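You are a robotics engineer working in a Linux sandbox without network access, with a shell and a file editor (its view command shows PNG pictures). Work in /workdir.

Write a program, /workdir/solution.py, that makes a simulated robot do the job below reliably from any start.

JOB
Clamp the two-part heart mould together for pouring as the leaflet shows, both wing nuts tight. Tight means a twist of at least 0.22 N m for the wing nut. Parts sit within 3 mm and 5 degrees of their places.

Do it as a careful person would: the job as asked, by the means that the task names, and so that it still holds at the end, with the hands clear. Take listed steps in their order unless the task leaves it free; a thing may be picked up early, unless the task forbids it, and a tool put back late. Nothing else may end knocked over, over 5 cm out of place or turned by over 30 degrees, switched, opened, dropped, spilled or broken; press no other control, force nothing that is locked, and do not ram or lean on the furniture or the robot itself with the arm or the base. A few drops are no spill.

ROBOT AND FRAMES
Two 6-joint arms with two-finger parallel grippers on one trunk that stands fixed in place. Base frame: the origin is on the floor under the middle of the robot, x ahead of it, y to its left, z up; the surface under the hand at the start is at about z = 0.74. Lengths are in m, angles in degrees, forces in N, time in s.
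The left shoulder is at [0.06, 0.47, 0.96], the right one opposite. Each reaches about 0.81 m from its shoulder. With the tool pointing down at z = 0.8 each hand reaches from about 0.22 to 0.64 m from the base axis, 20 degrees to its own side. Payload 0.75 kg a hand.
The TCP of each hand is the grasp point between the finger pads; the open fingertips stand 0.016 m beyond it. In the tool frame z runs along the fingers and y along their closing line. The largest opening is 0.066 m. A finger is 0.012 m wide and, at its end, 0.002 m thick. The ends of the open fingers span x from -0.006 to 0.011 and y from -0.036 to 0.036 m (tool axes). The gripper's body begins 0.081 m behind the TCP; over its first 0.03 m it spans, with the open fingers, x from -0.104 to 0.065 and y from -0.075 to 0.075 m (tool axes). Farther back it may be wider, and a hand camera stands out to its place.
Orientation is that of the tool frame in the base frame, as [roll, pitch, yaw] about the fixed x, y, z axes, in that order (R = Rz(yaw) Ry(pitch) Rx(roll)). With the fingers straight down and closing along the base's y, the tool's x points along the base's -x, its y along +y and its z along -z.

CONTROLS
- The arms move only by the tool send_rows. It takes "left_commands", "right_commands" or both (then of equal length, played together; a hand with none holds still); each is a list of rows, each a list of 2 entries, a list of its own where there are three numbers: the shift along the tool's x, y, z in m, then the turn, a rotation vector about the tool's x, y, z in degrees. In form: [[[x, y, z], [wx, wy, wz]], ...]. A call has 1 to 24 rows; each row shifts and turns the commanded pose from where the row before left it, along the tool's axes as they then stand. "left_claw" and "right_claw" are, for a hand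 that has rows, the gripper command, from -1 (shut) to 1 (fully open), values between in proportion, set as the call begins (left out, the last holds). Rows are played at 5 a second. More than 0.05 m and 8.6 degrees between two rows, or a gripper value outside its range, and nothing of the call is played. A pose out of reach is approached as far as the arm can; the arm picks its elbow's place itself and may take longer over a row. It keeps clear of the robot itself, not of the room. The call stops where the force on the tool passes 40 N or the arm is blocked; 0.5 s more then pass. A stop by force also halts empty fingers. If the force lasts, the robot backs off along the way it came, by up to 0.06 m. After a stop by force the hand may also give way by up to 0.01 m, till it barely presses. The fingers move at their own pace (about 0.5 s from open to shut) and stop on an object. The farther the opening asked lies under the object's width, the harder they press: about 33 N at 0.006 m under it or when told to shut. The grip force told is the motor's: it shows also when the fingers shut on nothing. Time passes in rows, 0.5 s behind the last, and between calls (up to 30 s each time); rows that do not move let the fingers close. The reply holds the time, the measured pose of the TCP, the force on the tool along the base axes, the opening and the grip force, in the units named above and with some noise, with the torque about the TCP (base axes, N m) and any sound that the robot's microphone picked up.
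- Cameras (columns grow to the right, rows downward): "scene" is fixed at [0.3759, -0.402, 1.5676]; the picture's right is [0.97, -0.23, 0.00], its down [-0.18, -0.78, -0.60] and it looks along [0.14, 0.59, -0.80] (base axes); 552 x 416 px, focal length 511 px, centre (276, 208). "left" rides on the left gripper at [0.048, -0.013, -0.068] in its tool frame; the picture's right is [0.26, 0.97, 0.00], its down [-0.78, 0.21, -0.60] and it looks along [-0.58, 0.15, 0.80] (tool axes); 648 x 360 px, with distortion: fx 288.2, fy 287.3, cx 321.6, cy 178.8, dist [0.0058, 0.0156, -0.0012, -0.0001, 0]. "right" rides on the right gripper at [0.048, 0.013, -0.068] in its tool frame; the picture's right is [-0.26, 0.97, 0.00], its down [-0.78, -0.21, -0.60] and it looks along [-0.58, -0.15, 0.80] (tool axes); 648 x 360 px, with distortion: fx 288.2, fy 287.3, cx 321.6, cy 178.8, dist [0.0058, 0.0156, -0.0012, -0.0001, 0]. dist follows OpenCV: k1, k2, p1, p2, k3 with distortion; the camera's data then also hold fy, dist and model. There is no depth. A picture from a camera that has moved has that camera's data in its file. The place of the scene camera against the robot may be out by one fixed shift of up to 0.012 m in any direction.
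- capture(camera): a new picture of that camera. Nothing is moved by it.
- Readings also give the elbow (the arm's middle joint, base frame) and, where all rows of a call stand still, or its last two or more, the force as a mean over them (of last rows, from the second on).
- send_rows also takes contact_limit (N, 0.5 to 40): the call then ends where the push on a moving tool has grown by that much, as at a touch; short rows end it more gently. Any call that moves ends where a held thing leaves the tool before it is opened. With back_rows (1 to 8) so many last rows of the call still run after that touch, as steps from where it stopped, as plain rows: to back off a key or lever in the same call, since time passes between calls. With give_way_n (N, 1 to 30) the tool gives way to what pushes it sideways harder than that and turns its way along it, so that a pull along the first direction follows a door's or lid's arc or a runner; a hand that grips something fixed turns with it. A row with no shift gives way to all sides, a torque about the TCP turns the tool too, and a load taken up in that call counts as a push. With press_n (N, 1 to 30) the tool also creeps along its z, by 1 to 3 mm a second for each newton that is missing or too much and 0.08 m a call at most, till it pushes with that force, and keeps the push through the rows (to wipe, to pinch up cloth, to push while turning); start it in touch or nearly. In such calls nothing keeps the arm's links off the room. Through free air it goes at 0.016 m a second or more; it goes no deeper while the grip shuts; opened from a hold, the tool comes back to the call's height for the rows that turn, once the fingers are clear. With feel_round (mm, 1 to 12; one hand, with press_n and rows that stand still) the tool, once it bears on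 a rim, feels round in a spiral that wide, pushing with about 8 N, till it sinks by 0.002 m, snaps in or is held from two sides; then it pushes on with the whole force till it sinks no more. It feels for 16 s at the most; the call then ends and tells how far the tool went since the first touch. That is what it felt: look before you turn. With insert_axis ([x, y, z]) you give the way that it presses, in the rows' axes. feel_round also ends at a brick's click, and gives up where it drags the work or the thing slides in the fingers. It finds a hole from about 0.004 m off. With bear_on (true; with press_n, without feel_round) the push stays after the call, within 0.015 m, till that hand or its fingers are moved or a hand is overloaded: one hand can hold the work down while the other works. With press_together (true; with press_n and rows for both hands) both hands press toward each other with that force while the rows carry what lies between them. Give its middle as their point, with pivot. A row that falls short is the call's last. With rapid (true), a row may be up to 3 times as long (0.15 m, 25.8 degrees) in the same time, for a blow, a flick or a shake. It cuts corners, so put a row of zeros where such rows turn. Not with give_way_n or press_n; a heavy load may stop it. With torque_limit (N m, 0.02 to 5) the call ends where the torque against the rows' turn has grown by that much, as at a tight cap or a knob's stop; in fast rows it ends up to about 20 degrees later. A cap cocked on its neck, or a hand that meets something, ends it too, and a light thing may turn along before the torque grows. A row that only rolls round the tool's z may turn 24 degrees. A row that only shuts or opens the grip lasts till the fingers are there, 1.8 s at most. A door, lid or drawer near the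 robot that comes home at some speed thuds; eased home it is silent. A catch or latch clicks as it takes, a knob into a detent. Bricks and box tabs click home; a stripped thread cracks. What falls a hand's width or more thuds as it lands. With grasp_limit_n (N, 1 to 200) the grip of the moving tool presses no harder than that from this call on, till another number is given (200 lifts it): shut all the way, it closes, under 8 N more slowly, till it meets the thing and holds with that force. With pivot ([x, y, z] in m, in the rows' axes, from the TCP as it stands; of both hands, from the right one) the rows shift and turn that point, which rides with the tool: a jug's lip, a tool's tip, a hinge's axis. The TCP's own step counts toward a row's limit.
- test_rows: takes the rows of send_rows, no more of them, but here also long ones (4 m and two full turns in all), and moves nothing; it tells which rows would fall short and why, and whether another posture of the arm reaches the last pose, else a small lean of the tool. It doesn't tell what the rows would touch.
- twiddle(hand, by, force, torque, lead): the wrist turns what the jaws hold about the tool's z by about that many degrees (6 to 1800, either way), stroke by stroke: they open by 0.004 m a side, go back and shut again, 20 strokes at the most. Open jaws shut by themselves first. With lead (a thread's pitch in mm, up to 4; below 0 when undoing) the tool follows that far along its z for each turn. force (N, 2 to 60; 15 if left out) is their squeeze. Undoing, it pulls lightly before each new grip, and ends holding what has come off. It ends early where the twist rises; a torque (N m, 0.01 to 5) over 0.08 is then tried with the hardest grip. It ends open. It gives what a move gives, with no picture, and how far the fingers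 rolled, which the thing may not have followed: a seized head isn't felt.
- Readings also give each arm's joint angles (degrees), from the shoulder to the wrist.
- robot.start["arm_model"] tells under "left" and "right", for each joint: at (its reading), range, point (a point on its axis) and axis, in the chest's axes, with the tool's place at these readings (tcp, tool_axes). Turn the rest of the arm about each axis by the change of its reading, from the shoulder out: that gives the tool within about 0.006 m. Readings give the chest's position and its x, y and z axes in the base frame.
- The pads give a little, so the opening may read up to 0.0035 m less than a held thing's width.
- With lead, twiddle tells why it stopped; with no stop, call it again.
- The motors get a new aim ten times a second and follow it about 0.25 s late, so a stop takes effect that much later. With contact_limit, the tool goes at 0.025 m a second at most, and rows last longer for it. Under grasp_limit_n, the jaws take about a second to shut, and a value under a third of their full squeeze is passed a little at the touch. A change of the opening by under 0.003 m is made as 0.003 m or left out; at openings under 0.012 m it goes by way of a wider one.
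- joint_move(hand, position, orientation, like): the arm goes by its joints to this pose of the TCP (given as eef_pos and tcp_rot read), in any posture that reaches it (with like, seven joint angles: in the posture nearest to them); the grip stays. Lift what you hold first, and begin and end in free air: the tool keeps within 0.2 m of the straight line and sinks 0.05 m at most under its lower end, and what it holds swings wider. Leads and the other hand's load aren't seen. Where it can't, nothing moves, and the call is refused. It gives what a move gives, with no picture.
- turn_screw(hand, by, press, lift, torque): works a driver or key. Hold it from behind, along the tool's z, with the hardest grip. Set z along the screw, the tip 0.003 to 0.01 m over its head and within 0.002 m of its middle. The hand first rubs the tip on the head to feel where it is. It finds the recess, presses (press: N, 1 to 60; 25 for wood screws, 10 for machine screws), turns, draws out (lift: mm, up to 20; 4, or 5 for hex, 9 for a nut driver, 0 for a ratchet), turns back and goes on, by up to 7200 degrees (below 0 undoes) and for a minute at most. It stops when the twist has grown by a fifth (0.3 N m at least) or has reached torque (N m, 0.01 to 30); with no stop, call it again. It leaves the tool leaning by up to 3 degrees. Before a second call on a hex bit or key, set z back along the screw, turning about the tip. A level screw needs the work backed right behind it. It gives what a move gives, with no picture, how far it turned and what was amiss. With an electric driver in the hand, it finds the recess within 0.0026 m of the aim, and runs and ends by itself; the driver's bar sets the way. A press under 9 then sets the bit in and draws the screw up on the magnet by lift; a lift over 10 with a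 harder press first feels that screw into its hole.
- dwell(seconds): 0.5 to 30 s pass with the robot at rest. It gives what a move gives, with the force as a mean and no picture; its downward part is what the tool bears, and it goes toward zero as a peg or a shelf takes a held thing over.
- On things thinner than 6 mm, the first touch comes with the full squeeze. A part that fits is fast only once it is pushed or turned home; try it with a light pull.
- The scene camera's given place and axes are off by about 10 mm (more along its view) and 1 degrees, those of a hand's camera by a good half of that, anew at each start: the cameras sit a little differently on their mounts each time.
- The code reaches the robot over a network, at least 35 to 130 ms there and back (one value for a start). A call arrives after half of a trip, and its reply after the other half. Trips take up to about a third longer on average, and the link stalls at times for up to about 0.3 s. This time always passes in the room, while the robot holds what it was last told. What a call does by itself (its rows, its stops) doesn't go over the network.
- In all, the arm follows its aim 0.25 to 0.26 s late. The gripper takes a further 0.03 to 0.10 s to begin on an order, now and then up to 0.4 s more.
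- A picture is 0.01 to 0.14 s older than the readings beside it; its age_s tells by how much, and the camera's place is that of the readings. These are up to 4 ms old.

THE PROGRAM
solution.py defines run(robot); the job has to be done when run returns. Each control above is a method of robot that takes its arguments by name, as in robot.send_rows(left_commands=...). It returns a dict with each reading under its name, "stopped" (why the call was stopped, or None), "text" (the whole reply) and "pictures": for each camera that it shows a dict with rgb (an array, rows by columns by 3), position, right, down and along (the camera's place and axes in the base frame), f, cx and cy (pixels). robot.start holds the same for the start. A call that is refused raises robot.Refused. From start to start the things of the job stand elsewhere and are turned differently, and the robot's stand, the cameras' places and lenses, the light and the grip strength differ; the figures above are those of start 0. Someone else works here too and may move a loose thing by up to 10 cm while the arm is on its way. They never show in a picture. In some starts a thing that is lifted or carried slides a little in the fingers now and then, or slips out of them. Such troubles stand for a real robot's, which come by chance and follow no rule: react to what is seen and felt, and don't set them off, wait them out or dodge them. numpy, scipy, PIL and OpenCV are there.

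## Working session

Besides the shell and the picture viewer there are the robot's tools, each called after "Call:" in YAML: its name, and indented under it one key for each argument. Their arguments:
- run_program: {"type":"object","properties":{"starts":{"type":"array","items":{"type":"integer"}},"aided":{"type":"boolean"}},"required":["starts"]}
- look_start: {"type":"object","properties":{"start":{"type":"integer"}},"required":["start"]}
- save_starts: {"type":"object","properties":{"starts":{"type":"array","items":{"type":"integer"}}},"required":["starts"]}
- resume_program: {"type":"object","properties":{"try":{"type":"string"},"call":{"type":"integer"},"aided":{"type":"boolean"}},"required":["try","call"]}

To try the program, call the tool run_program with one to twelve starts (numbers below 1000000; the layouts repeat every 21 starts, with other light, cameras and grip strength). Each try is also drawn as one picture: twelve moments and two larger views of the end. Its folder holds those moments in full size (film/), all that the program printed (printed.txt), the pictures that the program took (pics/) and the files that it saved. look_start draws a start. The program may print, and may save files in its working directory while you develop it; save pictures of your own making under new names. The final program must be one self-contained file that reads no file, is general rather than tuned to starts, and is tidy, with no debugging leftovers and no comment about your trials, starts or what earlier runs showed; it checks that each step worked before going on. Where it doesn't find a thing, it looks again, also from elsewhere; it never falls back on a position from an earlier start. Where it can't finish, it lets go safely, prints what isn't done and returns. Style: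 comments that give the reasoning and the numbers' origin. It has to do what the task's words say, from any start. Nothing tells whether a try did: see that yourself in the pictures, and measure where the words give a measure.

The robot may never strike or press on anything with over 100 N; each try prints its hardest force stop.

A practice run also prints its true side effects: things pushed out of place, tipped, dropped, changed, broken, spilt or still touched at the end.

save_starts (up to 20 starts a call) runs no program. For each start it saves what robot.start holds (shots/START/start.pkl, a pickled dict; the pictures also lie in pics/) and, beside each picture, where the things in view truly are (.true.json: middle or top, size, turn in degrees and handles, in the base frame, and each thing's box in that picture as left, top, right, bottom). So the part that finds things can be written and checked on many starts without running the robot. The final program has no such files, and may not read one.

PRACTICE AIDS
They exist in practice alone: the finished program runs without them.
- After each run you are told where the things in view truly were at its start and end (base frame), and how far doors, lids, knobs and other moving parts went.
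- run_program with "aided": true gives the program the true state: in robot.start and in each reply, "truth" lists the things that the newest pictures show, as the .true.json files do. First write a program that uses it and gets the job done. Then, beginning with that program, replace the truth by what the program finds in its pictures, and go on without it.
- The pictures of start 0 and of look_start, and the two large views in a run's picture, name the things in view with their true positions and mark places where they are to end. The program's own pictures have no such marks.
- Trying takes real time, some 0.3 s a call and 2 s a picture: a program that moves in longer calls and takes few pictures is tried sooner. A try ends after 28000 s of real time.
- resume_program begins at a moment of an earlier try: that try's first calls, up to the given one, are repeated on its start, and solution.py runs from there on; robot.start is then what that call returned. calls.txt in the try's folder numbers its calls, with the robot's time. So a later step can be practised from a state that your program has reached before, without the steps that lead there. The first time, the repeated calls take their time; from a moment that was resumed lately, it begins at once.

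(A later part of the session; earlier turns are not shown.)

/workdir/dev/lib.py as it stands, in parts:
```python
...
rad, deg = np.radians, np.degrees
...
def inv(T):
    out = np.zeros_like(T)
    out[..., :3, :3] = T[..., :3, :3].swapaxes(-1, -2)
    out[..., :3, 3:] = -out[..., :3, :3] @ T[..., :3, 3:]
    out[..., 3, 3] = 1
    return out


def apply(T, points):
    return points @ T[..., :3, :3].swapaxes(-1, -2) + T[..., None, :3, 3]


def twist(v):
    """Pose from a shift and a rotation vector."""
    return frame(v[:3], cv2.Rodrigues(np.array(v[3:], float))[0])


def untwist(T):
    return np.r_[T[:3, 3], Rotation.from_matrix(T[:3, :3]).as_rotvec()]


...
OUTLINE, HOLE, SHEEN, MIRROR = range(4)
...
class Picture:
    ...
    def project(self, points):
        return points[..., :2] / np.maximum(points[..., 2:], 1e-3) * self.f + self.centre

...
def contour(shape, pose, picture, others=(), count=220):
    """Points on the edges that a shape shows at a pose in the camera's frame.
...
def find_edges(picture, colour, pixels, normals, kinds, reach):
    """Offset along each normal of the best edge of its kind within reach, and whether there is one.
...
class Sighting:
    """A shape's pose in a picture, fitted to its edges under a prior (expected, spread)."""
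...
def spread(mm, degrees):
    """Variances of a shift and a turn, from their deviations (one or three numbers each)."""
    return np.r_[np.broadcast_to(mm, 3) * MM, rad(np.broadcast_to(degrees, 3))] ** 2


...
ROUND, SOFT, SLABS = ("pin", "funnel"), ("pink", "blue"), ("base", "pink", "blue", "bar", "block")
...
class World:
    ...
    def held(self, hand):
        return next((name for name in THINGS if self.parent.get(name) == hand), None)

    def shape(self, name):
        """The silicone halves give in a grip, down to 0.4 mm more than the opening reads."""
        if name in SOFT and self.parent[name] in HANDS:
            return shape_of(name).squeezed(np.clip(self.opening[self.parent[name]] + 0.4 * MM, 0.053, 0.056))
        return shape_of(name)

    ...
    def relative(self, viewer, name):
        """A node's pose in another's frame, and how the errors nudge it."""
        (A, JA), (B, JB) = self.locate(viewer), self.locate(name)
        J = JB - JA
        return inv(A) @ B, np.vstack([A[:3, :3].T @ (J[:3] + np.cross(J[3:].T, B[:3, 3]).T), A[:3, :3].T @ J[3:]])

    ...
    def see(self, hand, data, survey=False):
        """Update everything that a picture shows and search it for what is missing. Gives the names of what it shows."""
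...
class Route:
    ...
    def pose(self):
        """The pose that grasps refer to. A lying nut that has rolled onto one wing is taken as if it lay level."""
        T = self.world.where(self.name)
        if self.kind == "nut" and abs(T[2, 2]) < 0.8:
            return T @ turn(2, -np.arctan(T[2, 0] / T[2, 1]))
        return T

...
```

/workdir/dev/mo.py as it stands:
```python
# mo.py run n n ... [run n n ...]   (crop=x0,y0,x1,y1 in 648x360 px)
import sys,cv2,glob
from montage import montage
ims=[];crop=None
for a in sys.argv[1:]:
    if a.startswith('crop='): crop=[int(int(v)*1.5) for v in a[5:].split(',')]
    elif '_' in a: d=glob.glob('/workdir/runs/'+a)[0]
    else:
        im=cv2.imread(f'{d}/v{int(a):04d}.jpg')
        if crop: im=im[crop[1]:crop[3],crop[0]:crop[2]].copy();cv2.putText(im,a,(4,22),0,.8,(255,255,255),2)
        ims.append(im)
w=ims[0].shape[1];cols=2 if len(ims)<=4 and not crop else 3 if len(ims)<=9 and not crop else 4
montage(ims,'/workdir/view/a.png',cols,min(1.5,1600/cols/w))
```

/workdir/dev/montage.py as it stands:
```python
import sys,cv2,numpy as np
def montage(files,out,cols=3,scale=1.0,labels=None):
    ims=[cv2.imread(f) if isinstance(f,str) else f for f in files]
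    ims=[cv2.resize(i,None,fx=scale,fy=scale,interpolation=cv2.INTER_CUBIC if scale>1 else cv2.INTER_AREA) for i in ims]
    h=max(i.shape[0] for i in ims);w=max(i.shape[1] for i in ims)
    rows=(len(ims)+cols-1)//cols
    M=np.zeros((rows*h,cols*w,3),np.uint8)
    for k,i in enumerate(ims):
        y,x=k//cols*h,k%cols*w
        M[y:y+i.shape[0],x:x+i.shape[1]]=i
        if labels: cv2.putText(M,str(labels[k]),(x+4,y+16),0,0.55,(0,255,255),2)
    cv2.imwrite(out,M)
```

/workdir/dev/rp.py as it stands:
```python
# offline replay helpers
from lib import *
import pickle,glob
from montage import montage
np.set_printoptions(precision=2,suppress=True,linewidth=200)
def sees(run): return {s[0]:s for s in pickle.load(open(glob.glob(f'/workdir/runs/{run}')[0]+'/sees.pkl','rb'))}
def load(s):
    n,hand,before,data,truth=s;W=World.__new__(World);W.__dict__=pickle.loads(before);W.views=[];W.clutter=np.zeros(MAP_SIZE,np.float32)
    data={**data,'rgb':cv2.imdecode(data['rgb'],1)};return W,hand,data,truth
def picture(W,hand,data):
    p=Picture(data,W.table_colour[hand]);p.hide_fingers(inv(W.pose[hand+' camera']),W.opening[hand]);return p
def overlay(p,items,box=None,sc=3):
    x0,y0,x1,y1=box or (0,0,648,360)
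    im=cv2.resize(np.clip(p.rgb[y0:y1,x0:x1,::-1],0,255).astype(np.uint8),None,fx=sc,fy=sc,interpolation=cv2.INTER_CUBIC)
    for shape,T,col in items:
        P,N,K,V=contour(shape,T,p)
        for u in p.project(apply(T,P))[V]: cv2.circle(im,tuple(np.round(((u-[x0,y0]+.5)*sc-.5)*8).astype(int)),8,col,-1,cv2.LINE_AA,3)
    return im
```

View /workdir/view/a.png

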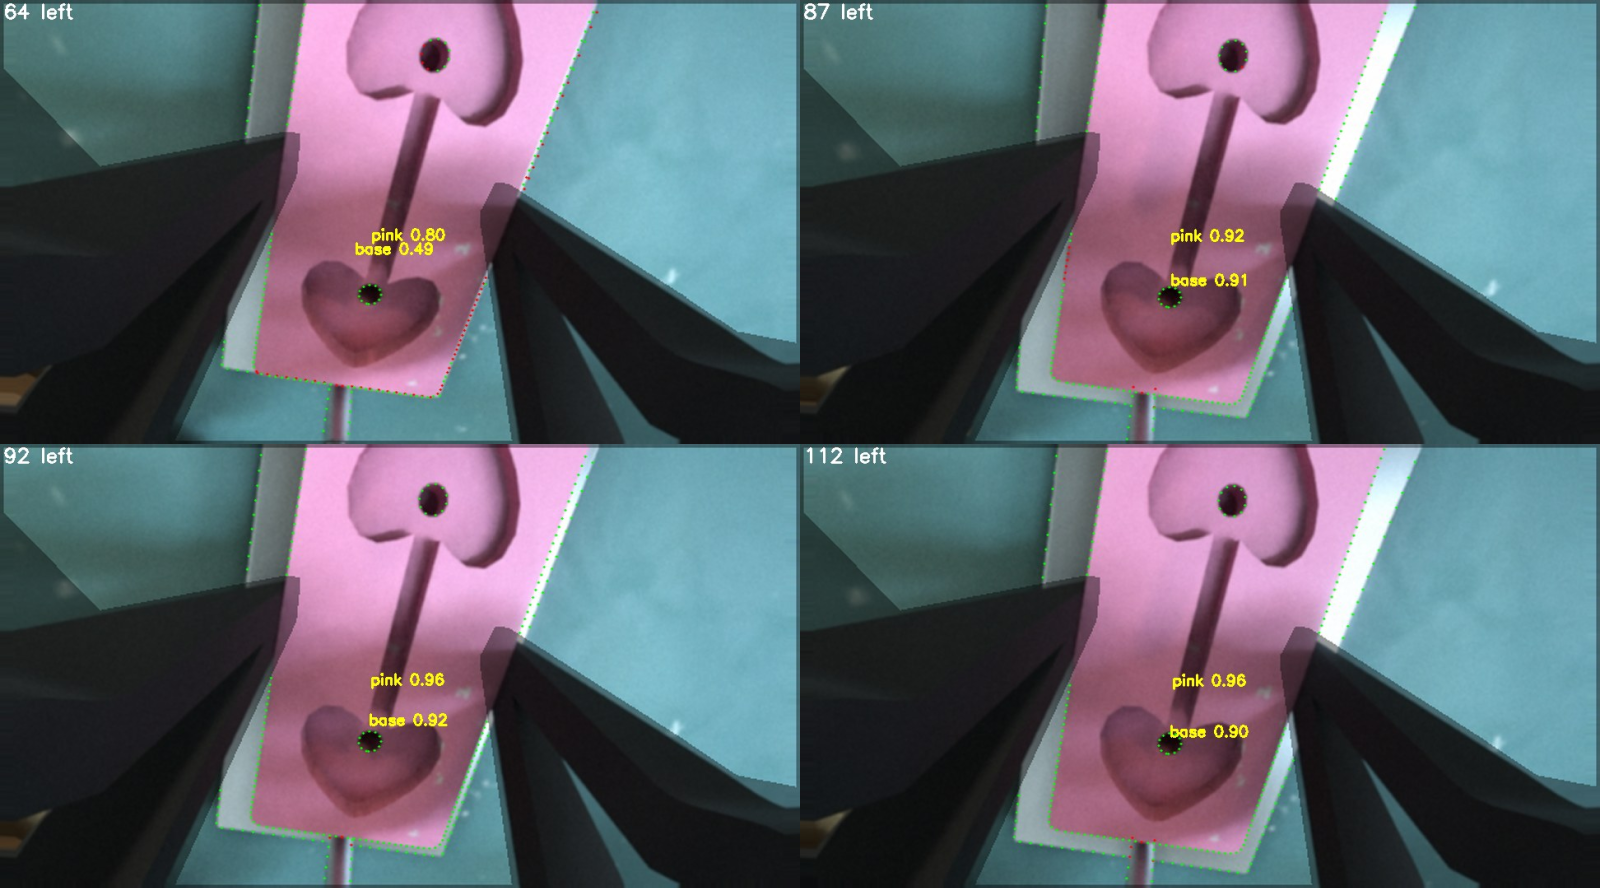

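```bash
cd /workdir/dev; cat > t1.py <<'E'
from rp import *
from scipy.optimize import least_squares
for run in ['031_start6','031_start10','032_start5','032_start6','032_start9','032_start10']:
    S=sees(run);prev=None
    for n in sorted(S):
        W,hand,data,truth=load(S[n]);h=W.held(hand)
        first=h in SOFT and prev!=h;prev=h
        if not first: continue
        p=picture(W,hand,data);T0=W.relative(hand+' camera',h)[0];sh=W.shape(h)
        s=Sighting(p,sh,T0,np.diag(spread(3,3)),reaches=(5,3,2))
        P,N,K,V=contour(sh,s.pose,p,count=500);P,N,K=P[V],N[V],K[V];u=p.project(apply(s.pose,P));off,f=find_edges(p,sh.colour,u,N,K,3);E=u+off[:,None]*N
        z0=(W.pose[hand+' camera']@T0)
        def res(x):
            T=T0@twist([x[0],x[1],0,x[2],x[3],x[4]]);Q=P*[1+x[5],1+x[6],1];Q=Q+np.outer(K==HOLE,[0,0,x[7]])
            return ((E-p.project(apply(T,Q)))*N).sum(1)[f]
        r=least_squares(res,np.zeros(8),loss='cauchy',f_scale=.5,x_scale=[1e-3,1e-3,.01,.01,.01,.01,.01,1e-3]);x=r.x
        print(run,n,h,'open %.1f'%(W.opening[hand]*1e3),'dxy',x[:2]*1e3,'rot',deg(x[2:5]),'L %.1f W %.1f dh %.1f'%(118*(1+x[5]),np.ptp(sh.pieces[0][0][:,1])*1e3*(1+x[6]),x[7]*1e3),'rms %.2f'%np.median(np.abs(r.fun)),'free',(untwist(inv(T0)@s.pose)[:3]*1e3),[t['size'] for t in truth if h in t['name']])
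E
OMP_NUM_THREADS=1 python3 t1.py
```

```text
031_start6 54 pink open 53.4 dxy [-0.4   0.05] rot [ 0.44 -0.25 -0.16] L 117.6 W 53.7 dh 0.2 rms 0.09 free [-0.36  0.08 -0.09] [[0.118, 0.056, 0.02]]
031_start6 104 pink open 53.4 dxy [-0.7   0.17] rot [ 0.15 -0.06 -0.02] L 117.7 W 53.5 dh 1.3 rms 0.08 free [-0.04  0.1  -0.35] [[0.118, 0.056, 0.02]]
031_start6 149 pink open 53.4 dxy [-0.4   0.21] rot [ 0.3  -0.08  0.14] L 117.7 W 53.5 dh 1.2 rms 0.08 free [ 0.22  0.15 -0.31] [[0.118, 0.056, 0.02]]
031_start6 191 pink open 53.4 dxy [0.67 0.12] rot [-0.03 -0.27 -0.04] L 117.9 W 53.6 dh 1.3 rms 0.07 free [ 1.15  0.08 -0.18] [[0.118, 0.056, 0.02]]
031_start6 240 pink open 53.4 dxy [-0.65  0.2 ] rot [ 0.08 -0.06 -0.06] L 117.6 W 53.5 dh 1.3 rms 0.07 free [-0.    0.12 -0.37] [[0.118, 0.056, 0.02]]
031_start6 282 pink open 53.4 dxy [-1.29  0.18] rot [-0.02 -0.02  0.05] L 117.8 W 53.4 dh 1.4 rms 0.08 free [-0.6   0.11 -0.36] [[0.118, 0.056, 0.02]]
031_start6 331 pink open 53.4 dxy [-0.22  0.2 ] rot [ 0.1  -0.02 -0.05] L 117.9 W 53.6 dh 1.3 rms 0.06 free [ 0.31  0.15 -0.25] [[0.118, 0.056, 0.02]]
031_start6 370 pink open 53.4 dxy [-0.17  0.25] rot [ 0.17 -0.01 -0.02] L 117.5 W 53.4 dh 1.2 rms 0.07 free [ 0.47  0.17 -0.41] [[0.118, 0.056, 0.02]]
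031_start6 411 pink open 53.4 dxy [-0.81  0.23] rot [ 0.01 -0.01  0.02] L 117.4 W 53.4 dh 1.3 rms 0.07 free [-0.06  0.14 -0.48] [[0.118, 0.056, 0.02]]
031_start6 460 pink open 53.4 dxy [-0.42  0.21] rot [ 0.14 -0.07 -0.03] L 118.1 W 53.6 dh 1.3 rms 0.07 free [ 0.01  0.18 -0.13] [[0.118, 0.056, 0.02]]
031_start6 511 pink open 53.4 dxy [0.72 0.22] rot [-0.03 -0.31 -0.12] L 117.5 W 53.5 dh 1.2 rms 0.08 free [ 1.35  0.14 -0.36] [[0.118, 0.056, 0.02]]
031_start6 560 pink open 53.4 dxy [-0.63  0.28] rot [ 0.2  -0.04 -0.28] L 117.7 W 53.5 dh 1.3 rms 0.07 free [ 0.04  0.21 -0.37] [[0.118, 0.056, 0.02]]
031_start6 607 pink open 53.4 dxy [-0.44  0.2 ] rot [0.09 0.14 0.  ] L 118.3 W 53.8 dh 1.1 rms 0.07 free [-0.22  0.21  0.07] [[0.118, 0.056, 0.02]]
031_start6 651 pink open 53.4 dxy [-1.22  0.29] rot [-0.01  0.   -0.05] L 117.5 W 53.3 dh 1.4 rms 0.08 free [-0.33  0.19 -0.54] [[0.118, 0.056, 0.02]]
031_start6 700 pink open 53.4 dxy [-0.76  0.26] rot [-0.07 -0.01  0.07] L 117.5 W 53.4 dh 1.3 rms 0.07 free [ 0.02  0.17 -0.48] [[0.118, 0.056, 0.02]]
031_start6 744 pink open 53.4 dxy [-0.78  0.25] rot [ 0.01 -0.02 -0.  ] L 117.7 W 53.5 dh 1.2 rms 0.06 free [-0.15  0.18 -0.34] [[0.118, 0.056, 0.02]]
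031_start6 794 pink open 53.4 dxy [-1.32  0.36] rot [ 0.22 -0.11  0.09] L 117.3 W 53.3 dh 1.3 rms 0.06 free [-0.51  0.26 -0.53] [[0.118, 0.056, 0.02]]
031_start6 836 pink open 53.4 dxy [0.41 0.27] rot [-0.04 -0.26  0.05] L 117.4 W 53.4 dh 1.3 rms 0.08 free [ 1.16  0.19 -0.48] [[0.118, 0.056, 0.02]]
031_start6 878 pink open 53.4 dxy [0.36 0.26] rot [ 0.04 -0.19 -0.03] L 117.9 W 53.6 dh 1.2 rms 0.07 free [ 0.84  0.22 -0.21] [[0.118, 0.056, 0.02]]
031_start6 922 pink open 53.4 dxy [0.24 0.27] rot [0.05 0.24 0.19] L 117.7 W 53.5 dh 1.2 rms 0.07 free [ 0.79  0.22 -0.3 ] [[0.118, 0.056, 0.02]]
031_start6 963 pink open 53.4 dxy [-0.95  0.34] rot [ 0.23 -0.08 -0.08] L 117.6 W 53.5 dh 1.2 rms 0.07 free [-0.34  0.27 -0.34] [[0.118, 0.056, 0.02]]
031_start6 1006 pink open 53.4 dxy [-0.75  0.4 ] rot [ 0.46 -0.05  0.11] L 117.7 W 53.5 dh 1.2 rms 0.08 free [-0.14  0.34 -0.32] [[0.118, 0.056, 0.02]]
031_start6 1051 pink open 53.4 dxy [-0.62  0.27] rot [-0.2   0.02  0.07] L 117.8 W 53.4 dh 1.4 rms 0.09 free [ 0.12  0.19 -0.4 ] [[0.118, 0.056, 0.02]]
031_start6 1100 pink open 53.4 dxy [-0.42  0.32] rot [ 0.07 -0.1   0.04] L 117.4 W 53.4 dh 1.2 rms 0.07 free [ 0.27  0.23 -0.45] [[0.118, 0.056, 0.02]]
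031_start6 1150 pink open 53.4 dxy [-0.53  0.29] rot [-0.09 -0.07 -0.1 ] L 117.4 W 53.4 dh 1.3 rms 0.07 free [ 0.24  0.21 -0.49] [[0.118, 0.056, 0.02]]
031_start6 1199 pink open 53.4 dxy [-0.89  0.38] rot [ 0.19 -0.11 -0.01] L 117.4 W 53.3 dh 1.3 rms 0.07 free [-0.1  0.3 -0.5] [[0.118, 0.056, 0.02]]
031_start6 1248 pink open 53.4 dxy [-0.72  0.32] rot [ 0.09 -0.06 -0.09] L 117.9 W 53.6 dh 1.2 rms 0.06 free [-0.23  0.28 -0.2 ] [[0.118, 0.056, 0.02]]
031_start6 1299 pink open 53.4 dxy [-1.15  0.35] rot [ 0.15  0.04 -0.05] L 117.5 W 53.4 dh 1.2 rms 0.08 free [-0.47  0.28 -0.41] [[0.118, 0.056, 0.02]]
031_start6 1342 pink open 53.4 dxy [1.31 0.28] rot [-0.06 -0.44  0.12] L 117.7 W 53.5 dh 1.2 rms 0.06 free [ 1.89  0.22 -0.3 ] [[0.118, 0.056, 0.02]]
031_start6 1385 pink open 53.4 dxy [0.61 0.31] rot [-0.02 -0.44  0.08] L 117.7 W 53.5 dh 1.3 rms 0.07 free [ 1.24  0.25 -0.34] [[0.118, 0.056, 0.02]]
031_start6 1429 pink open 53.4 dxy [-0.76  0.31] rot [-0.15  0.02  0.13] L 117.5 W 53.4 dh 1.3 rms 0.07 free [-0.    0.23 -0.47] [[0.118, 0.056, 0.02]]
031_start10 38 pink open 54.0 dxy [ 0.45 -0.05] rot [-0.18 -0.04 -0.19] L 118.1 W 54.2 dh 0.1 rms 0.12 free [ 0.54 -0.04  0.  ] [[0.118, 0.056, 0.02]]
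031_start10 87 pink open 54.0 dxy [ 0.94 -0.08] rot [-0.16 -0.2   0.21] L 117.8 W 54.1 dh 0.2 rms 0.11 free [ 1.12 -0.05 -0.14] [[0.118, 0.056, 0.02]]
031_start10 137 pink open 54.0 dxy [0.95 0.02] rot [ 0.26 -0.19  0.11] L 118.1 W 54.2 dh 0.1 rms 0.12 free [ 1.08  0.03 -0.04] [[0.118, 0.056, 0.02]]
031_start10 186 pink open 54.0 dxy [-0.23 -0.07] rot [-0.04 -0.22  0.09] L 117.5 W 54.0 dh 0.2 rms 0.12 free [ 0.05 -0.03 -0.3 ] [[0.118, 0.056, 0.02]]
031_start10 235 pink open 54.0 dxy [1.16 0.01] rot [ 0.26 -0.14  0.22] L 118.5 W 54.4 dh 0.1 rms 0.12 free [1.12 0.01 0.21] [[0.118, 0.056, 0.02]]
031_start10 287 pink open 54.0 dxy [ 0.75 -0.19] rot [-0.51 -0.04 -0.04] L 118.1 W 54.3 dh 0.1 rms 0.12 free [ 0.78 -0.18  0.05] [[0.118, 0.056, 0.02]]
031_start10 338 pink open 54.0 dxy [-0.04 -0.1 ] rot [-0.16 -0.06  0.02] L 118.3 W 54.3 dh 0.1 rms 0.11 free [ 0.   -0.08  0.12] [[0.118, 0.056, 0.02]]
031_start10 385 pink open 54.0 dxy [ 0.73 -0.14] rot [ 0.06 -0.67  0.06] L 117.4 W 54.1 dh 0.2 rms 0.13 free [ 0.96 -0.11 -0.24] [[0.118, 0.056, 0.02]]
031_start10 537 blue open 54.0 dxy [0.84 0.05] rot [ 1.08 -0.25  0.02] L 118.1 W 54.2 dh 0.4 rms 0.13 free [1.02 0.05 0.06] [[0.118, 0.056, 0.018]]
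032_start5 128 pink open 53.4 dxy [-0.25 -0.06] rot [-0.12  0.01 -0.36] L 118.2 W 54.0 dh -0.1 rms 0.10 free [-0.4  -0.08  0.24] [[0.118, 0.056, 0.02]]
032_start5 253 blue open 53.4 dxy [ 0.23 -0.14] rot [-0.12  0.12 -0.29] L 117.6 W 53.8 dh 0.2 rms 0.15 free [ 0.33 -0.12  0.03] [[0.118, 0.056, 0.018]]
032_start5 288 blue open 53.1 dxy [-0.72  0.01] rot [-0.09 -0.11 -0.14] L 118.3 W 53.8 dh 0.4 rms 0.12 free [-0.88  0.04  0.74] [[0.118, 0.056, 0.018]]
032_start6 54 pink open 53.4 dxy [-0.49 -0.01] rot [ 0.05 -0.18  0.08] L 118.1 W 53.9 dh 0.1 rms 0.09 free [-0.53 -0.03  0.2 ] [[0.118, 0.056, 0.02]]
032_start6 284 blue open 53.1 dxy [-1.82  0.02] rot [0.07 0.1  0.18] L 118.4 W 54.0 dh 0.2 rms 0.14 free [-2.   -0.06  0.68] [[0.118, 0.056, 0.018]]
032_start9 71 pink open 53.5 dxy [-0.57  0.03] rot [ 0.38 -0.1  -0.29] L 117.6 W 53.7 dh 1.3 rms 0.09 free [-0.33  0.06 -0.2 ] [[0.118, 0.056, 0.02]]
032_start9 105 pink open 53.5 dxy [ 1.15 -0.11] rot [-0.47 -0.07  0.03] L 118.0 W 53.9 dh 1.6 rms 0.07 free [ 1.31 -0.1   0.02] [[0.118, 0.056, 0.02]]
032_start10 38 pink open 54.0 dxy [ 0.87 -0.01] rot [-0.1  -0.13  0.1 ] L 118.5 W 54.4 dh 0.1 rms 0.12 free [ 0.82 -0.01  0.24] [[0.118, 0.056, 0.02]]
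032_start10 208 blue open 53.5 dxy [0.12 0.  ] rot [ 0.23 -0.18  0.31] L 117.7 W 54.0 dh 0.4 rms 0.11 free [ 0.03 -0.01  0.32] [[0.118, 0.056, 0.018]]
```

```bash
cd /workdir/dev; for s in 10 5 6 9; do echo "## $s"; awk '/=====/{print $1,$3,$4} /feel/{f++} / left .*proud/{print "   ",$0," feels",f; f=0} /placed\?/{print "   ",$0} /TROUBLE|STOP/{print}' ../runs/032_start$s/out.txt | cut -c1-130; done; sed -n '/===== bar/,/===== nut 1/p' ../runs/032_start10/out.txt | cut -c1-200 | tail -32
```

```text
## 10
0 survey t=0
20 pink t=22.3
      56 left 1.4 proud 1.6  feels 
      62 placed? pink True [ 0.27 -0.59  0.18  0.07 -0.04 -0.06]
62 pin 1
      97 left -0.0 proud 0.2  feels 1
     103 placed? pin 1 True [ 0.01  0.   -0.   -0.05  0.08  0.01]
103 pin 2
     145 left 8.5 proud 8.6  feels 13
     161 left 1.1 proud 1.2  feels 1
     167 placed? pin 2 True [ 0.09  0.11 -0.   -0.22  0.18 -0.  ]
167 blue t=142.4
 184 STOP stopped (left hand): the held thing left the tool; the commanded pose is now the measured one
 184 TROUBLE blue slipped out
     226 left 1.0 proud 1.3  feels 0
     232 placed? blue True [-0.3  -0.79  0.11  0.03 -0.02 -0.25]
232 bar t=208.2
     270 left 2.3 proud 3.0  feels 1
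     276 placed? bar True [0.26 0.37 0.06 0.01 0.24 0.02]
276 nut 1
 309 TROUBLE nut 1 does not show
 319 TROUBLE nut 1 does not show
 329 TROUBLE nut 1 does not show
 339 TROUBLE nut 1 does not show
## 5
0 survey t=0
109 pink t=132.7
     147 left 0.6 proud 1.7  feels 1
     153 placed? pink True [-0.33 -0.38  0.23  0.11  0.35  0.2 ]
153 pin 1
     188 left 0.9 proud 0.9  feels 1
     199 placed? pin 1 True [ 0.02  0.06 -0.01 -0.14  0.03 -0.  ]
199 pin 2
     231 left 0.5 proud 0.1  feels 1
     237 placed? pin 2 True [-0.05  0.05 -0.03 -0.12 -0.11  0.  ]
237 blue t=252.0
     308 left 0.5 proud 0.7  feels 0
     314 placed? blue True [-0.08  1.23  0.11 -0.21  0.02 -0.02]
314 bar t=324.5
     385 left 2.2 proud 2.4  feels 1
     391 placed? bar True [ 0.1   0.45  0.14  0.    0.55 -0.07]
391 nut 1
 430 TROUBLE nut 1 does not show
 440 TROUBLE nut 1 does not show
 450 TROUBLE nut 1 does not show
 460 TROUBLE nut 1 does not show
 470 TROUBLE nut 1 does not show
## 6
0 survey t=0
35 pink t=44.2
      87 left 3.8 proud 7.9  feels 13
     112 left 5.3 proud 8.3  feels 13
     141 left 4.6 proud 7.8  feels 13
 143 TROUBLE pink does not go in
     180 left 2.0 proud 2.4  feels 13
     186 placed? pink True [-0.12  0.45  0.27 -0.01  0.08 -0.25]
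186 pin 1
     222 left -0.3 proud -0.1  feels 2
     228 placed? pin 1 True [-0.   -0.05  0.01  0.1  -0.01  0.  ]
228 pin 2
     259 left 0.7 proud 0.3  feels 1
     265 placed? pin 2 True [ 0.04 -0.02  0.03  0.04  0.09  0.  ]
265 blue t=235.1
     310 left 1.1 proud 1.2  feels 0
     316 placed? blue True [ 0.53 -0.06  0.18  0.05 -0.1   0.03]
316 bar t=283.9
     352 left 1.6 proud 1.3  feels 0
     358 placed? bar True [ 0.01 -0.43  0.06  0.04 -0.17 -0.06]
358 nut 1
 391 TROUBLE nut 1 does not show
 401 TROUBLE nut 1 does not show
 411 TROUBLE nut 1 does not show
 421 TROUBLE nut 1 does not show
## 9
0 survey t=0
56 pink t=71.4
     121 left 1.0 proud 2.3  feels 
     127 placed? pink True [-0.37 -0.39  0.19  0.05 -0.06  0.08]
127 pin 1
 134 TROUBLE pin 1 does not show
 150 TROUBLE pin 1 does not show
 163 TROUBLE pin 1 does not show
 176 TROUBLE pin 1 does not show
 192 TROUBLE pin 1 does not show
 232 ===== bar t=208.2 real=318
 232 route bar right 5.7 False [50.  0. 18.] 25.0
 232 travel 1 0.012
 233 travel 1 0.012
 236   see r base:0.85/106[-1.3 -0.4  0.1  0.3  0.1] bar:0.59/71[-1.   0.4 -0.1  0.   0.1] nut 2!:0.03/56
 237 travel 1 0.012
 240   see r pink!:0.16/34 bar:0.68/113[-1.3  0.5 -0.1 -0.   0.1] block!:0.00/33
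 240 travel 1 0.012
 243   see r bar:0.69/119[-1.5  0.3 -0.  -0.   0.1]
 244   advance [(-0.4, -0.5, -0.6)]
 244   align [0.8]
 247   advance [(-2.0, -4.3, 8.4), (0.1, -1.5, 3.1), (-0.3, -0.1, 0.6)]
 247   align [0.2]
 248 width 0.043
 252   see r bar^:0.54/105[-2.5 -1.  -0.1  0.1  0.5]
 252 destination [0.33 0.02 0.79] True
 252 travel 1 0.012
 255   see r base:0.98/19[-1.4 -0.3 -0.   0.3  0.1] bar^:0.63/105[-2.4 -0.8  0.5  0.3 -0.8]
 256   advance [(-0.0, -0.1, -1.0)]
 258   see r base:0.98/17[-1.4 -0.3 -0.   0.3  0.1] bar^:0.72/105[-1.9 -0.7  0.2  0.1 -0.9]
 259   advance [(0.1, -0.0, -0.4)]
 259   align [0.2]
 262   advance [(0.8, 1.3, 19.9), (0.8, 1.2, 19.0), (0.9, 1.1, 18.9)]
 263   feel [-0.37  0.34] [-0.35 -1.73 14.43]
 268   advance [(-0.1, 0.0, 10.0), (0.2, 0.2, 6.3), (0.3, 0.2, 3.7), (0.4, 0.3, 2.3), (0.5, 0.4, 2.3)]
 270   see r base:0.85/49[-1.4 -0.2 -0.   0.3  0.1] blue!:0.41/48 bar^:0.75/101[-1.7 -1.3  0.   0.4  0.4] nut 1!:0.31/61
 270 left 2.3 proud 3.0
 276   see r base:0.92/68[-1.4 -0.2 -0.   0.3  0.1] bar:0.65/112[-1.7 -0.9 -2.5  0.3  0.3]
 276 placed? bar True [0.26 0.37 0.06 0.01 0.24 0.02]
 276 ===== nut 1 t=249.1 real=390
```

```bash
cd /workdir/dev; cat > t1.py <<'E'
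from rp import *
for run,ns in [('032_start10',(232,258,270,276,330)),('032_start5',(314,385,391,460)),('032_start6',(352,358,410))]:
    S=sees(run)
    for n in ns:
        n=max(k for k in S if k<=n)
        W,hand,data,truth=load(S[n])
        print(run,n,[(t['name'][:9],t['centre'],t['yaw'],t['tilt'],t['foot_top_z']) for t in truth if t['name'] in('clamp base','clamp bar','blue mould half')],[t['foot_top_z'] for t in truth if t['name']=='core pin'])
E
OMP_NUM_THREADS=1 python3 t1.py; python3 mo.py 032_start10 270 276 032_start5 385 391; ls ../runs/032_start10 | grep -v -E "^v0|^cp_"; ls ../runs/032_start10/film
```

```text
032_start10 232 [('clamp bas', [0.335, 0.021, 0.774], 94.0, 0, [0.74, 0.809]), ('blue moul', [0.337, 0.02, 0.781], 94.0, 0, [0.772, 0.79]), ('clamp bar', [0.541, 0.026, 0.756], -116.0, 0, [0.752, 0.76])] [[0.755, 0.789], [0.755, 0.789]]
032_start10 258 [('clamp bas', [0.335, 0.021, 0.774], 94.0, 0, [0.74, 0.809]), ('blue moul', [0.337, 0.02, 0.781], 94.0, 0, [0.772, 0.79]), ('clamp bar', [0.335, 0.021, 0.82], -86.0, 1, [0.814, 0.825])] [[0.755, 0.789], [0.755, 0.789]]
032_start10 270 [('clamp bas', [0.335, 0.021, 0.774], 94.0, 0, [0.74, 0.809]), ('blue moul', [0.337, 0.02, 0.781], 94.0, 0, [0.772, 0.79]), ('clamp bar', [0.335, 0.022, 0.796], -86.0, 0, [0.792, 0.8])] [[0.755, 0.789], [0.755, 0.789]]
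032_start10 276 [('clamp bas', [0.335, 0.021, 0.774], 94.0, 0, [0.74, 0.809]), ('blue moul', [0.337, 0.02, 0.781], 94.0, 0, [0.772, 0.79]), ('clamp bar', [0.335, 0.022, 0.796], -86.0, 0, [0.792, 0.8])] [[0.755, 0.789], [0.755, 0.789]]
032_start10 329 [('clamp bas', [0.335, 0.021, 0.774], 94.0, 0, [0.74, 0.809]), ('blue moul', [0.337, 0.02, 0.781], 94.0, 0, [0.772, 0.79]), ('clamp bar', [0.335, 0.022, 0.796], -86.0, 0, [0.792, 0.8])] [[0.755, 0.789], [0.755, 0.789]]
032_start5 314 [('clamp bas', [0.404, 0.005, 0.774], 32.0, 0, [0.74, 0.809]), ('blue moul', [0.403, 0.006, 0.781], -148.0, 0, [0.772, 0.79]), ('clamp bar', [0.594, 0.045, 0.756], -93.0, 0, [0.752, 0.76])] [[0.755, 0.789], [0.755, 0.789]]
032_start5 385 [('clamp bas', [0.404, 0.005, 0.774], 32.0, 0, [0.74, 0.809]), ('blue moul', [0.403, 0.006, 0.781], -148.0, 0, [0.772, 0.79]), ('clamp bar', [0.404, 0.006, 0.796], -148.0, 0, [0.792, 0.8])] []
032_start5 391 [('clamp bas', [0.404, 0.005, 0.774], 32.0, 0, [0.74, 0.809]), ('blue moul', [0.403, 0.006, 0.781], -148.0, 0, [0.772, 0.79]), ('clamp bar', [0.404, 0.006, 0.796], -148.0, 0, [0.792, 0.8])] []
032_start5 460 [('clamp bas', [0.404, 0.005, 0.774], 32.0, 0, [0.74, 0.809]), ('blue moul', [0.403, 0.006, 0.781], -148.0, 0, [0.772, 0.79]), ('clamp bar', [0.404, 0.006, 0.796], -148.0, 0, [0.792, 0.8])] []
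032_start6 352 [('clamp bas', [0.408, -0.009, 0.774], -117.0, 0, [0.74, 0.809]), ('blue moul', [0.408, -0.008, 0.781], -118.0, 0, [0.772, 0.79]), ('clamp bar', [0.409, -0.009, 0.794], -117.0, 0, [0.79, 0.798])] [[0.755, 0.789]]
032_start6 358 [('clamp bas', [0.408, -0.009, 0.774], -117.0, 0, [0.74, 0.809]), ('blue moul', [0.408, -0.008, 0.781], -118.0, 0, [0.772, 0.79]), ('clamp bar', [0.409, -0.009, 0.794], -117.0, 0, [0.79, 0.798])] [[0.755, 0.789]]
032_start6 407 [('clamp bas', [0.408, -0.009, 0.774], -117.0, 0, [0.74, 0.809]), ('blue moul', [0.408, -0.008, 0.781], -118.0, 0, [0.772, 0.79]), ('clamp bar', [0.409, -0.009, 0.794], -117.0, 0, [0.79, 0.798])] []
calls.txt
film
film.png
log.pkl
out.txt
pics
printed.txt
sees.pkl
solution.py
00_0s.png
01_25s.png
02_43s.png
03_64s.png
04_80s.png
05_101s.png
06_120s.png
07_148s.png
08_177s.png
09_220s.png
10_261s.png
11_321s.png
```

View /workdir/view/a.png

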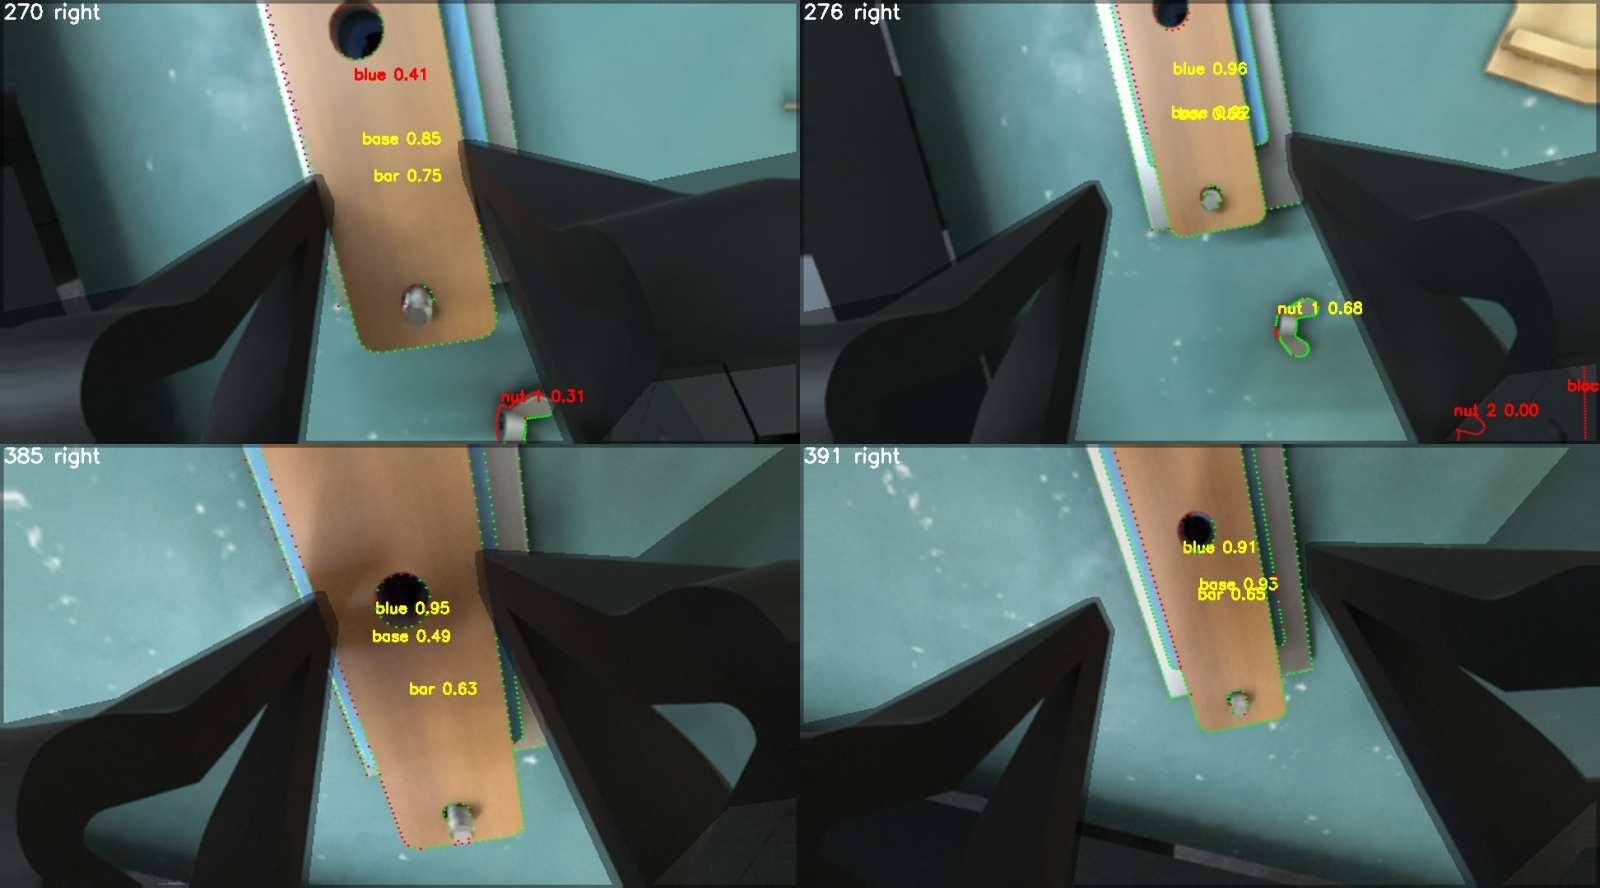

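View /workdir/runs/032_start10/film/11_321s.png

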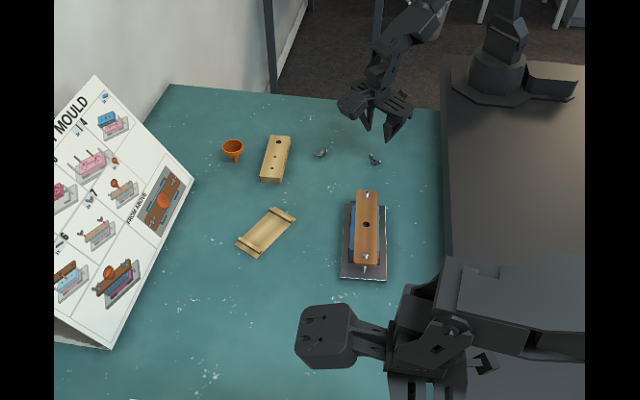

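```bash
cd /workdir/dev; cat > t1.py <<'E'
from rp import *
from scipy.optimize import least_squares
ims=[]
for run,ns in [('032_start10',(236,240,243,252,258,270,276)),('032_start5',(318,321,324,360,385,391)),('032_start6',(320,324,327,340,352,358))]:
    S=sees(run)
    for n in ns:
        n=max(k for k in S if k<=n)
        W,hand,data,truth=load(S[n]);h='bar';W.see(hand,data)
        p=picture(W,hand,data);T0=W.relative(hand+' camera',h)[0];sh=W.shape(h)
        s=Sighting(p,sh,T0,np.diag(spread(3,3)),reaches=(5,3,2))
        if s.count<30: continue
        P,N,K,V=contour(sh,s.pose,p,count=500);P,N,K=P[V],N[V],K[V];u=p.project(apply(s.pose,P));off,f=find_edges(p,sh.colour,u,N,K,3);E=u+off[:,None]*N
        groups={'+y top':(P[:,1]>.0219)&(P[:,2]>.007),'+y bot':(P[:,1]>.0219)&(P[:,2]<.001),'-y top':(P[:,1]<-.0219)&(P[:,2]>.007),'-y bot':(P[:,1]<-.0219)&(P[:,2]<.001),'end':np.abs(P[:,0])>.0935,'hs':(K==HOLE)&(np.abs(P[:,0])>.05),'hc':(K==HOLE)&(np.abs(P[:,0])<.05)}
        print(run,n,'%.2f'%s.support,'dz',(untwist(inv(T0)@s.pose)[:3]*1e3),{g:(int(m.sum()),int((m&f).sum()),round(float(np.median(off[m&f])),1) if (m&f).any() else None) for g,m in groups.items() if m.any()})
        if (run[-1],n) in[('0',243),('0',270),('5',385),('6',352)]: ims.append(overlay(p,[(sh,s.pose,(0,255,0))],(180,60,420,330),3))
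montage(ims,'/workdir/view/a.png',2,1)
E
OMP_NUM_THREADS=1 python3 t1.py
```

```text
032_start10 236 0.62 dz [ 0.07 -0.38  0.22] {'+y bot': (68, 38, -0.1), '-y top': (25, 20, -0.2), 'end': (1, 1, 0.3), 'hs': (16, 16, -0.3), 'hc': (17, 15, -0.3)}
032_start10 240 0.74 dz [ 0.24 -0.18  0.12] {'+y top': (74, 37, -0.1), '-y top': (84, 60, -0.1), 'end': (31, 31, -0.1), 'hs': (25, 25, -0.1), 'hc': (22, 22, -0.2)}
032_start10 243 0.71 dz [0.17 0.03 0.44] {'+y top': (79, 30, -0.2), '-y top': (89, 71, -0.2), 'end': (32, 32, -0.3), 'hs': (27, 27, -0.4), 'hc': (31, 31, -0.5)}
032_start10 252 0.59 dz [-0.27  0.52  1.25] {'+y top': (57, 40, -0.1), '-y top': (70, 39, -0.4), 'end': (32, 32, -0.4), 'hs': (27, 16, -0.7), 'hc': (33, 17, -0.9)}
032_start10 258 0.75 dz [-0.14  0.15  0.21] {'+y top': (58, 58, -0.4), '-y top': (71, 42, -0.4), 'end': (32, 32, -0.3), 'hs': (27, 24, -0.6), 'hc': (34, 22, -0.8)}
032_start10 270 0.73 dz [-0.24  0.12 -0.09] {'+y top': (58, 58, -0.3), '-y top': (71, 38, -0.3), 'end': (32, 32, -0.4), 'hs': (27, 16, -0.9), 'hc': (33, 26, -0.6)}
032_start10 276 0.70 dz [ 0.32 -0.18  2.43] {'+y top': (87, 37, -0.2), '-y top': (74, 74, -0.2), 'end': (31, 31, -0.1), 'hs': (26, 16, -0.6), 'hc': (23, 14, -0.0)}
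032_start5 318 0.76 dz [-1.42 -0.37 -0.91] {'+y top': (55, 55, -0.1), '+y bot': (1, 1, 0.4), '-y top': (37, 37, -0.0), 'end': (31, 31, -0.2), 'hs': (25, 17, 0.8)}
032_start5 321 0.76 dz [ 0.05 -0.17 -0.44] {'+y top': (59, 59, -0.1), '-y top': (43, 41, -0.1), 'end': (31, 31, -1.3), 'hs': (25, 25, -0.3)}
032_start5 321 0.76 dz [ 0.05 -0.17 -0.44] {'+y top': (59, 59, -0.1), '-y top': (43, 41, -0.1), 'end': (31, 31, -1.3), 'hs': (25, 25, -0.3)}
032_start5 358 0.94 dz [-0.19  0.01  0.14] {'+y top': (102, 102, -0.1), '-y top': (112, 101, -0.1), 'end': (32, 32, -0.2), 'hs': (27, 27, -0.3), 'hc': (40, 40, -0.5)}
032_start5 385 0.69 dz [-0.28  0.08  0.41] {'+y top': (86, 86, -0.4), '-y top': (97, 35, -0.4), 'end': (32, 23, -0.4), 'hs': (27, 17, -0.8), 'hc': (40, 39, -0.6)}
032_start5 391 0.75 dz [0.72 0.02 2.7 ] {'+y top': (111, 45, -0.1), '-y top': (99, 99, -0.1), 'end': (31, 30, -0.1), 'hs': (26, 16, -0.6), 'hc': (40, 40, -0.3)}
032_start6 319 0.87 dz [ 0.15 -0.1  -0.02] {'+y bot': (49, 37, -0.0), '-y top': (13, 13, 0.0), 'end': (24, 24, -0.0), 'hs': (21, 21, 0.0)}
032_start6 323 0.72 dz [ 0.07 -0.02 -0.39] {'+y top': (79, 66, -0.1), '-y top': (67, 29, 0.0), 'end': (32, 32, -0.1), 'hs': (27, 27, -0.1), 'hc': (6, 6, -0.2)}
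032_start6 326 0.67 dz [ 0.01  0.13 -0.66] {'+y top': (85, 67, -0.2), '-y top': (73, 38, -0.0), 'end': (32, 27, -0.4), 'hs': (27, 27, -0.4), 'hc': (20, 20, -0.3)}
032_start6 339 0.78 dz [-0.47  0.03  0.15] {'+y top': (72, 62, -0.3), '-y top': (55, 55, -0.2), 'end': (32, 32, -0.4), 'hs': (27, 16, -0.3), 'hc': (28, 11, -0.9)}
032_start6 352 0.75 dz [-0.12 -0.03 -0.29] {'+y top': (72, 53, -0.3), '-y top': (55, 55, -0.2), 'end': (32, 32, -0.2), 'hs': (27, 8, -1.4), 'hc': (28, 27, -0.5)}
032_start6 358 0.84 dz [-0.07 -0.15  0.87] {'+y top': (81, 67, -0.2), '-y top': (68, 68, -0.2), 'end': (32, 32, -0.2), 'hs': (27, 9, -0.7), 'hc': (11, 11, -0.0)}
```

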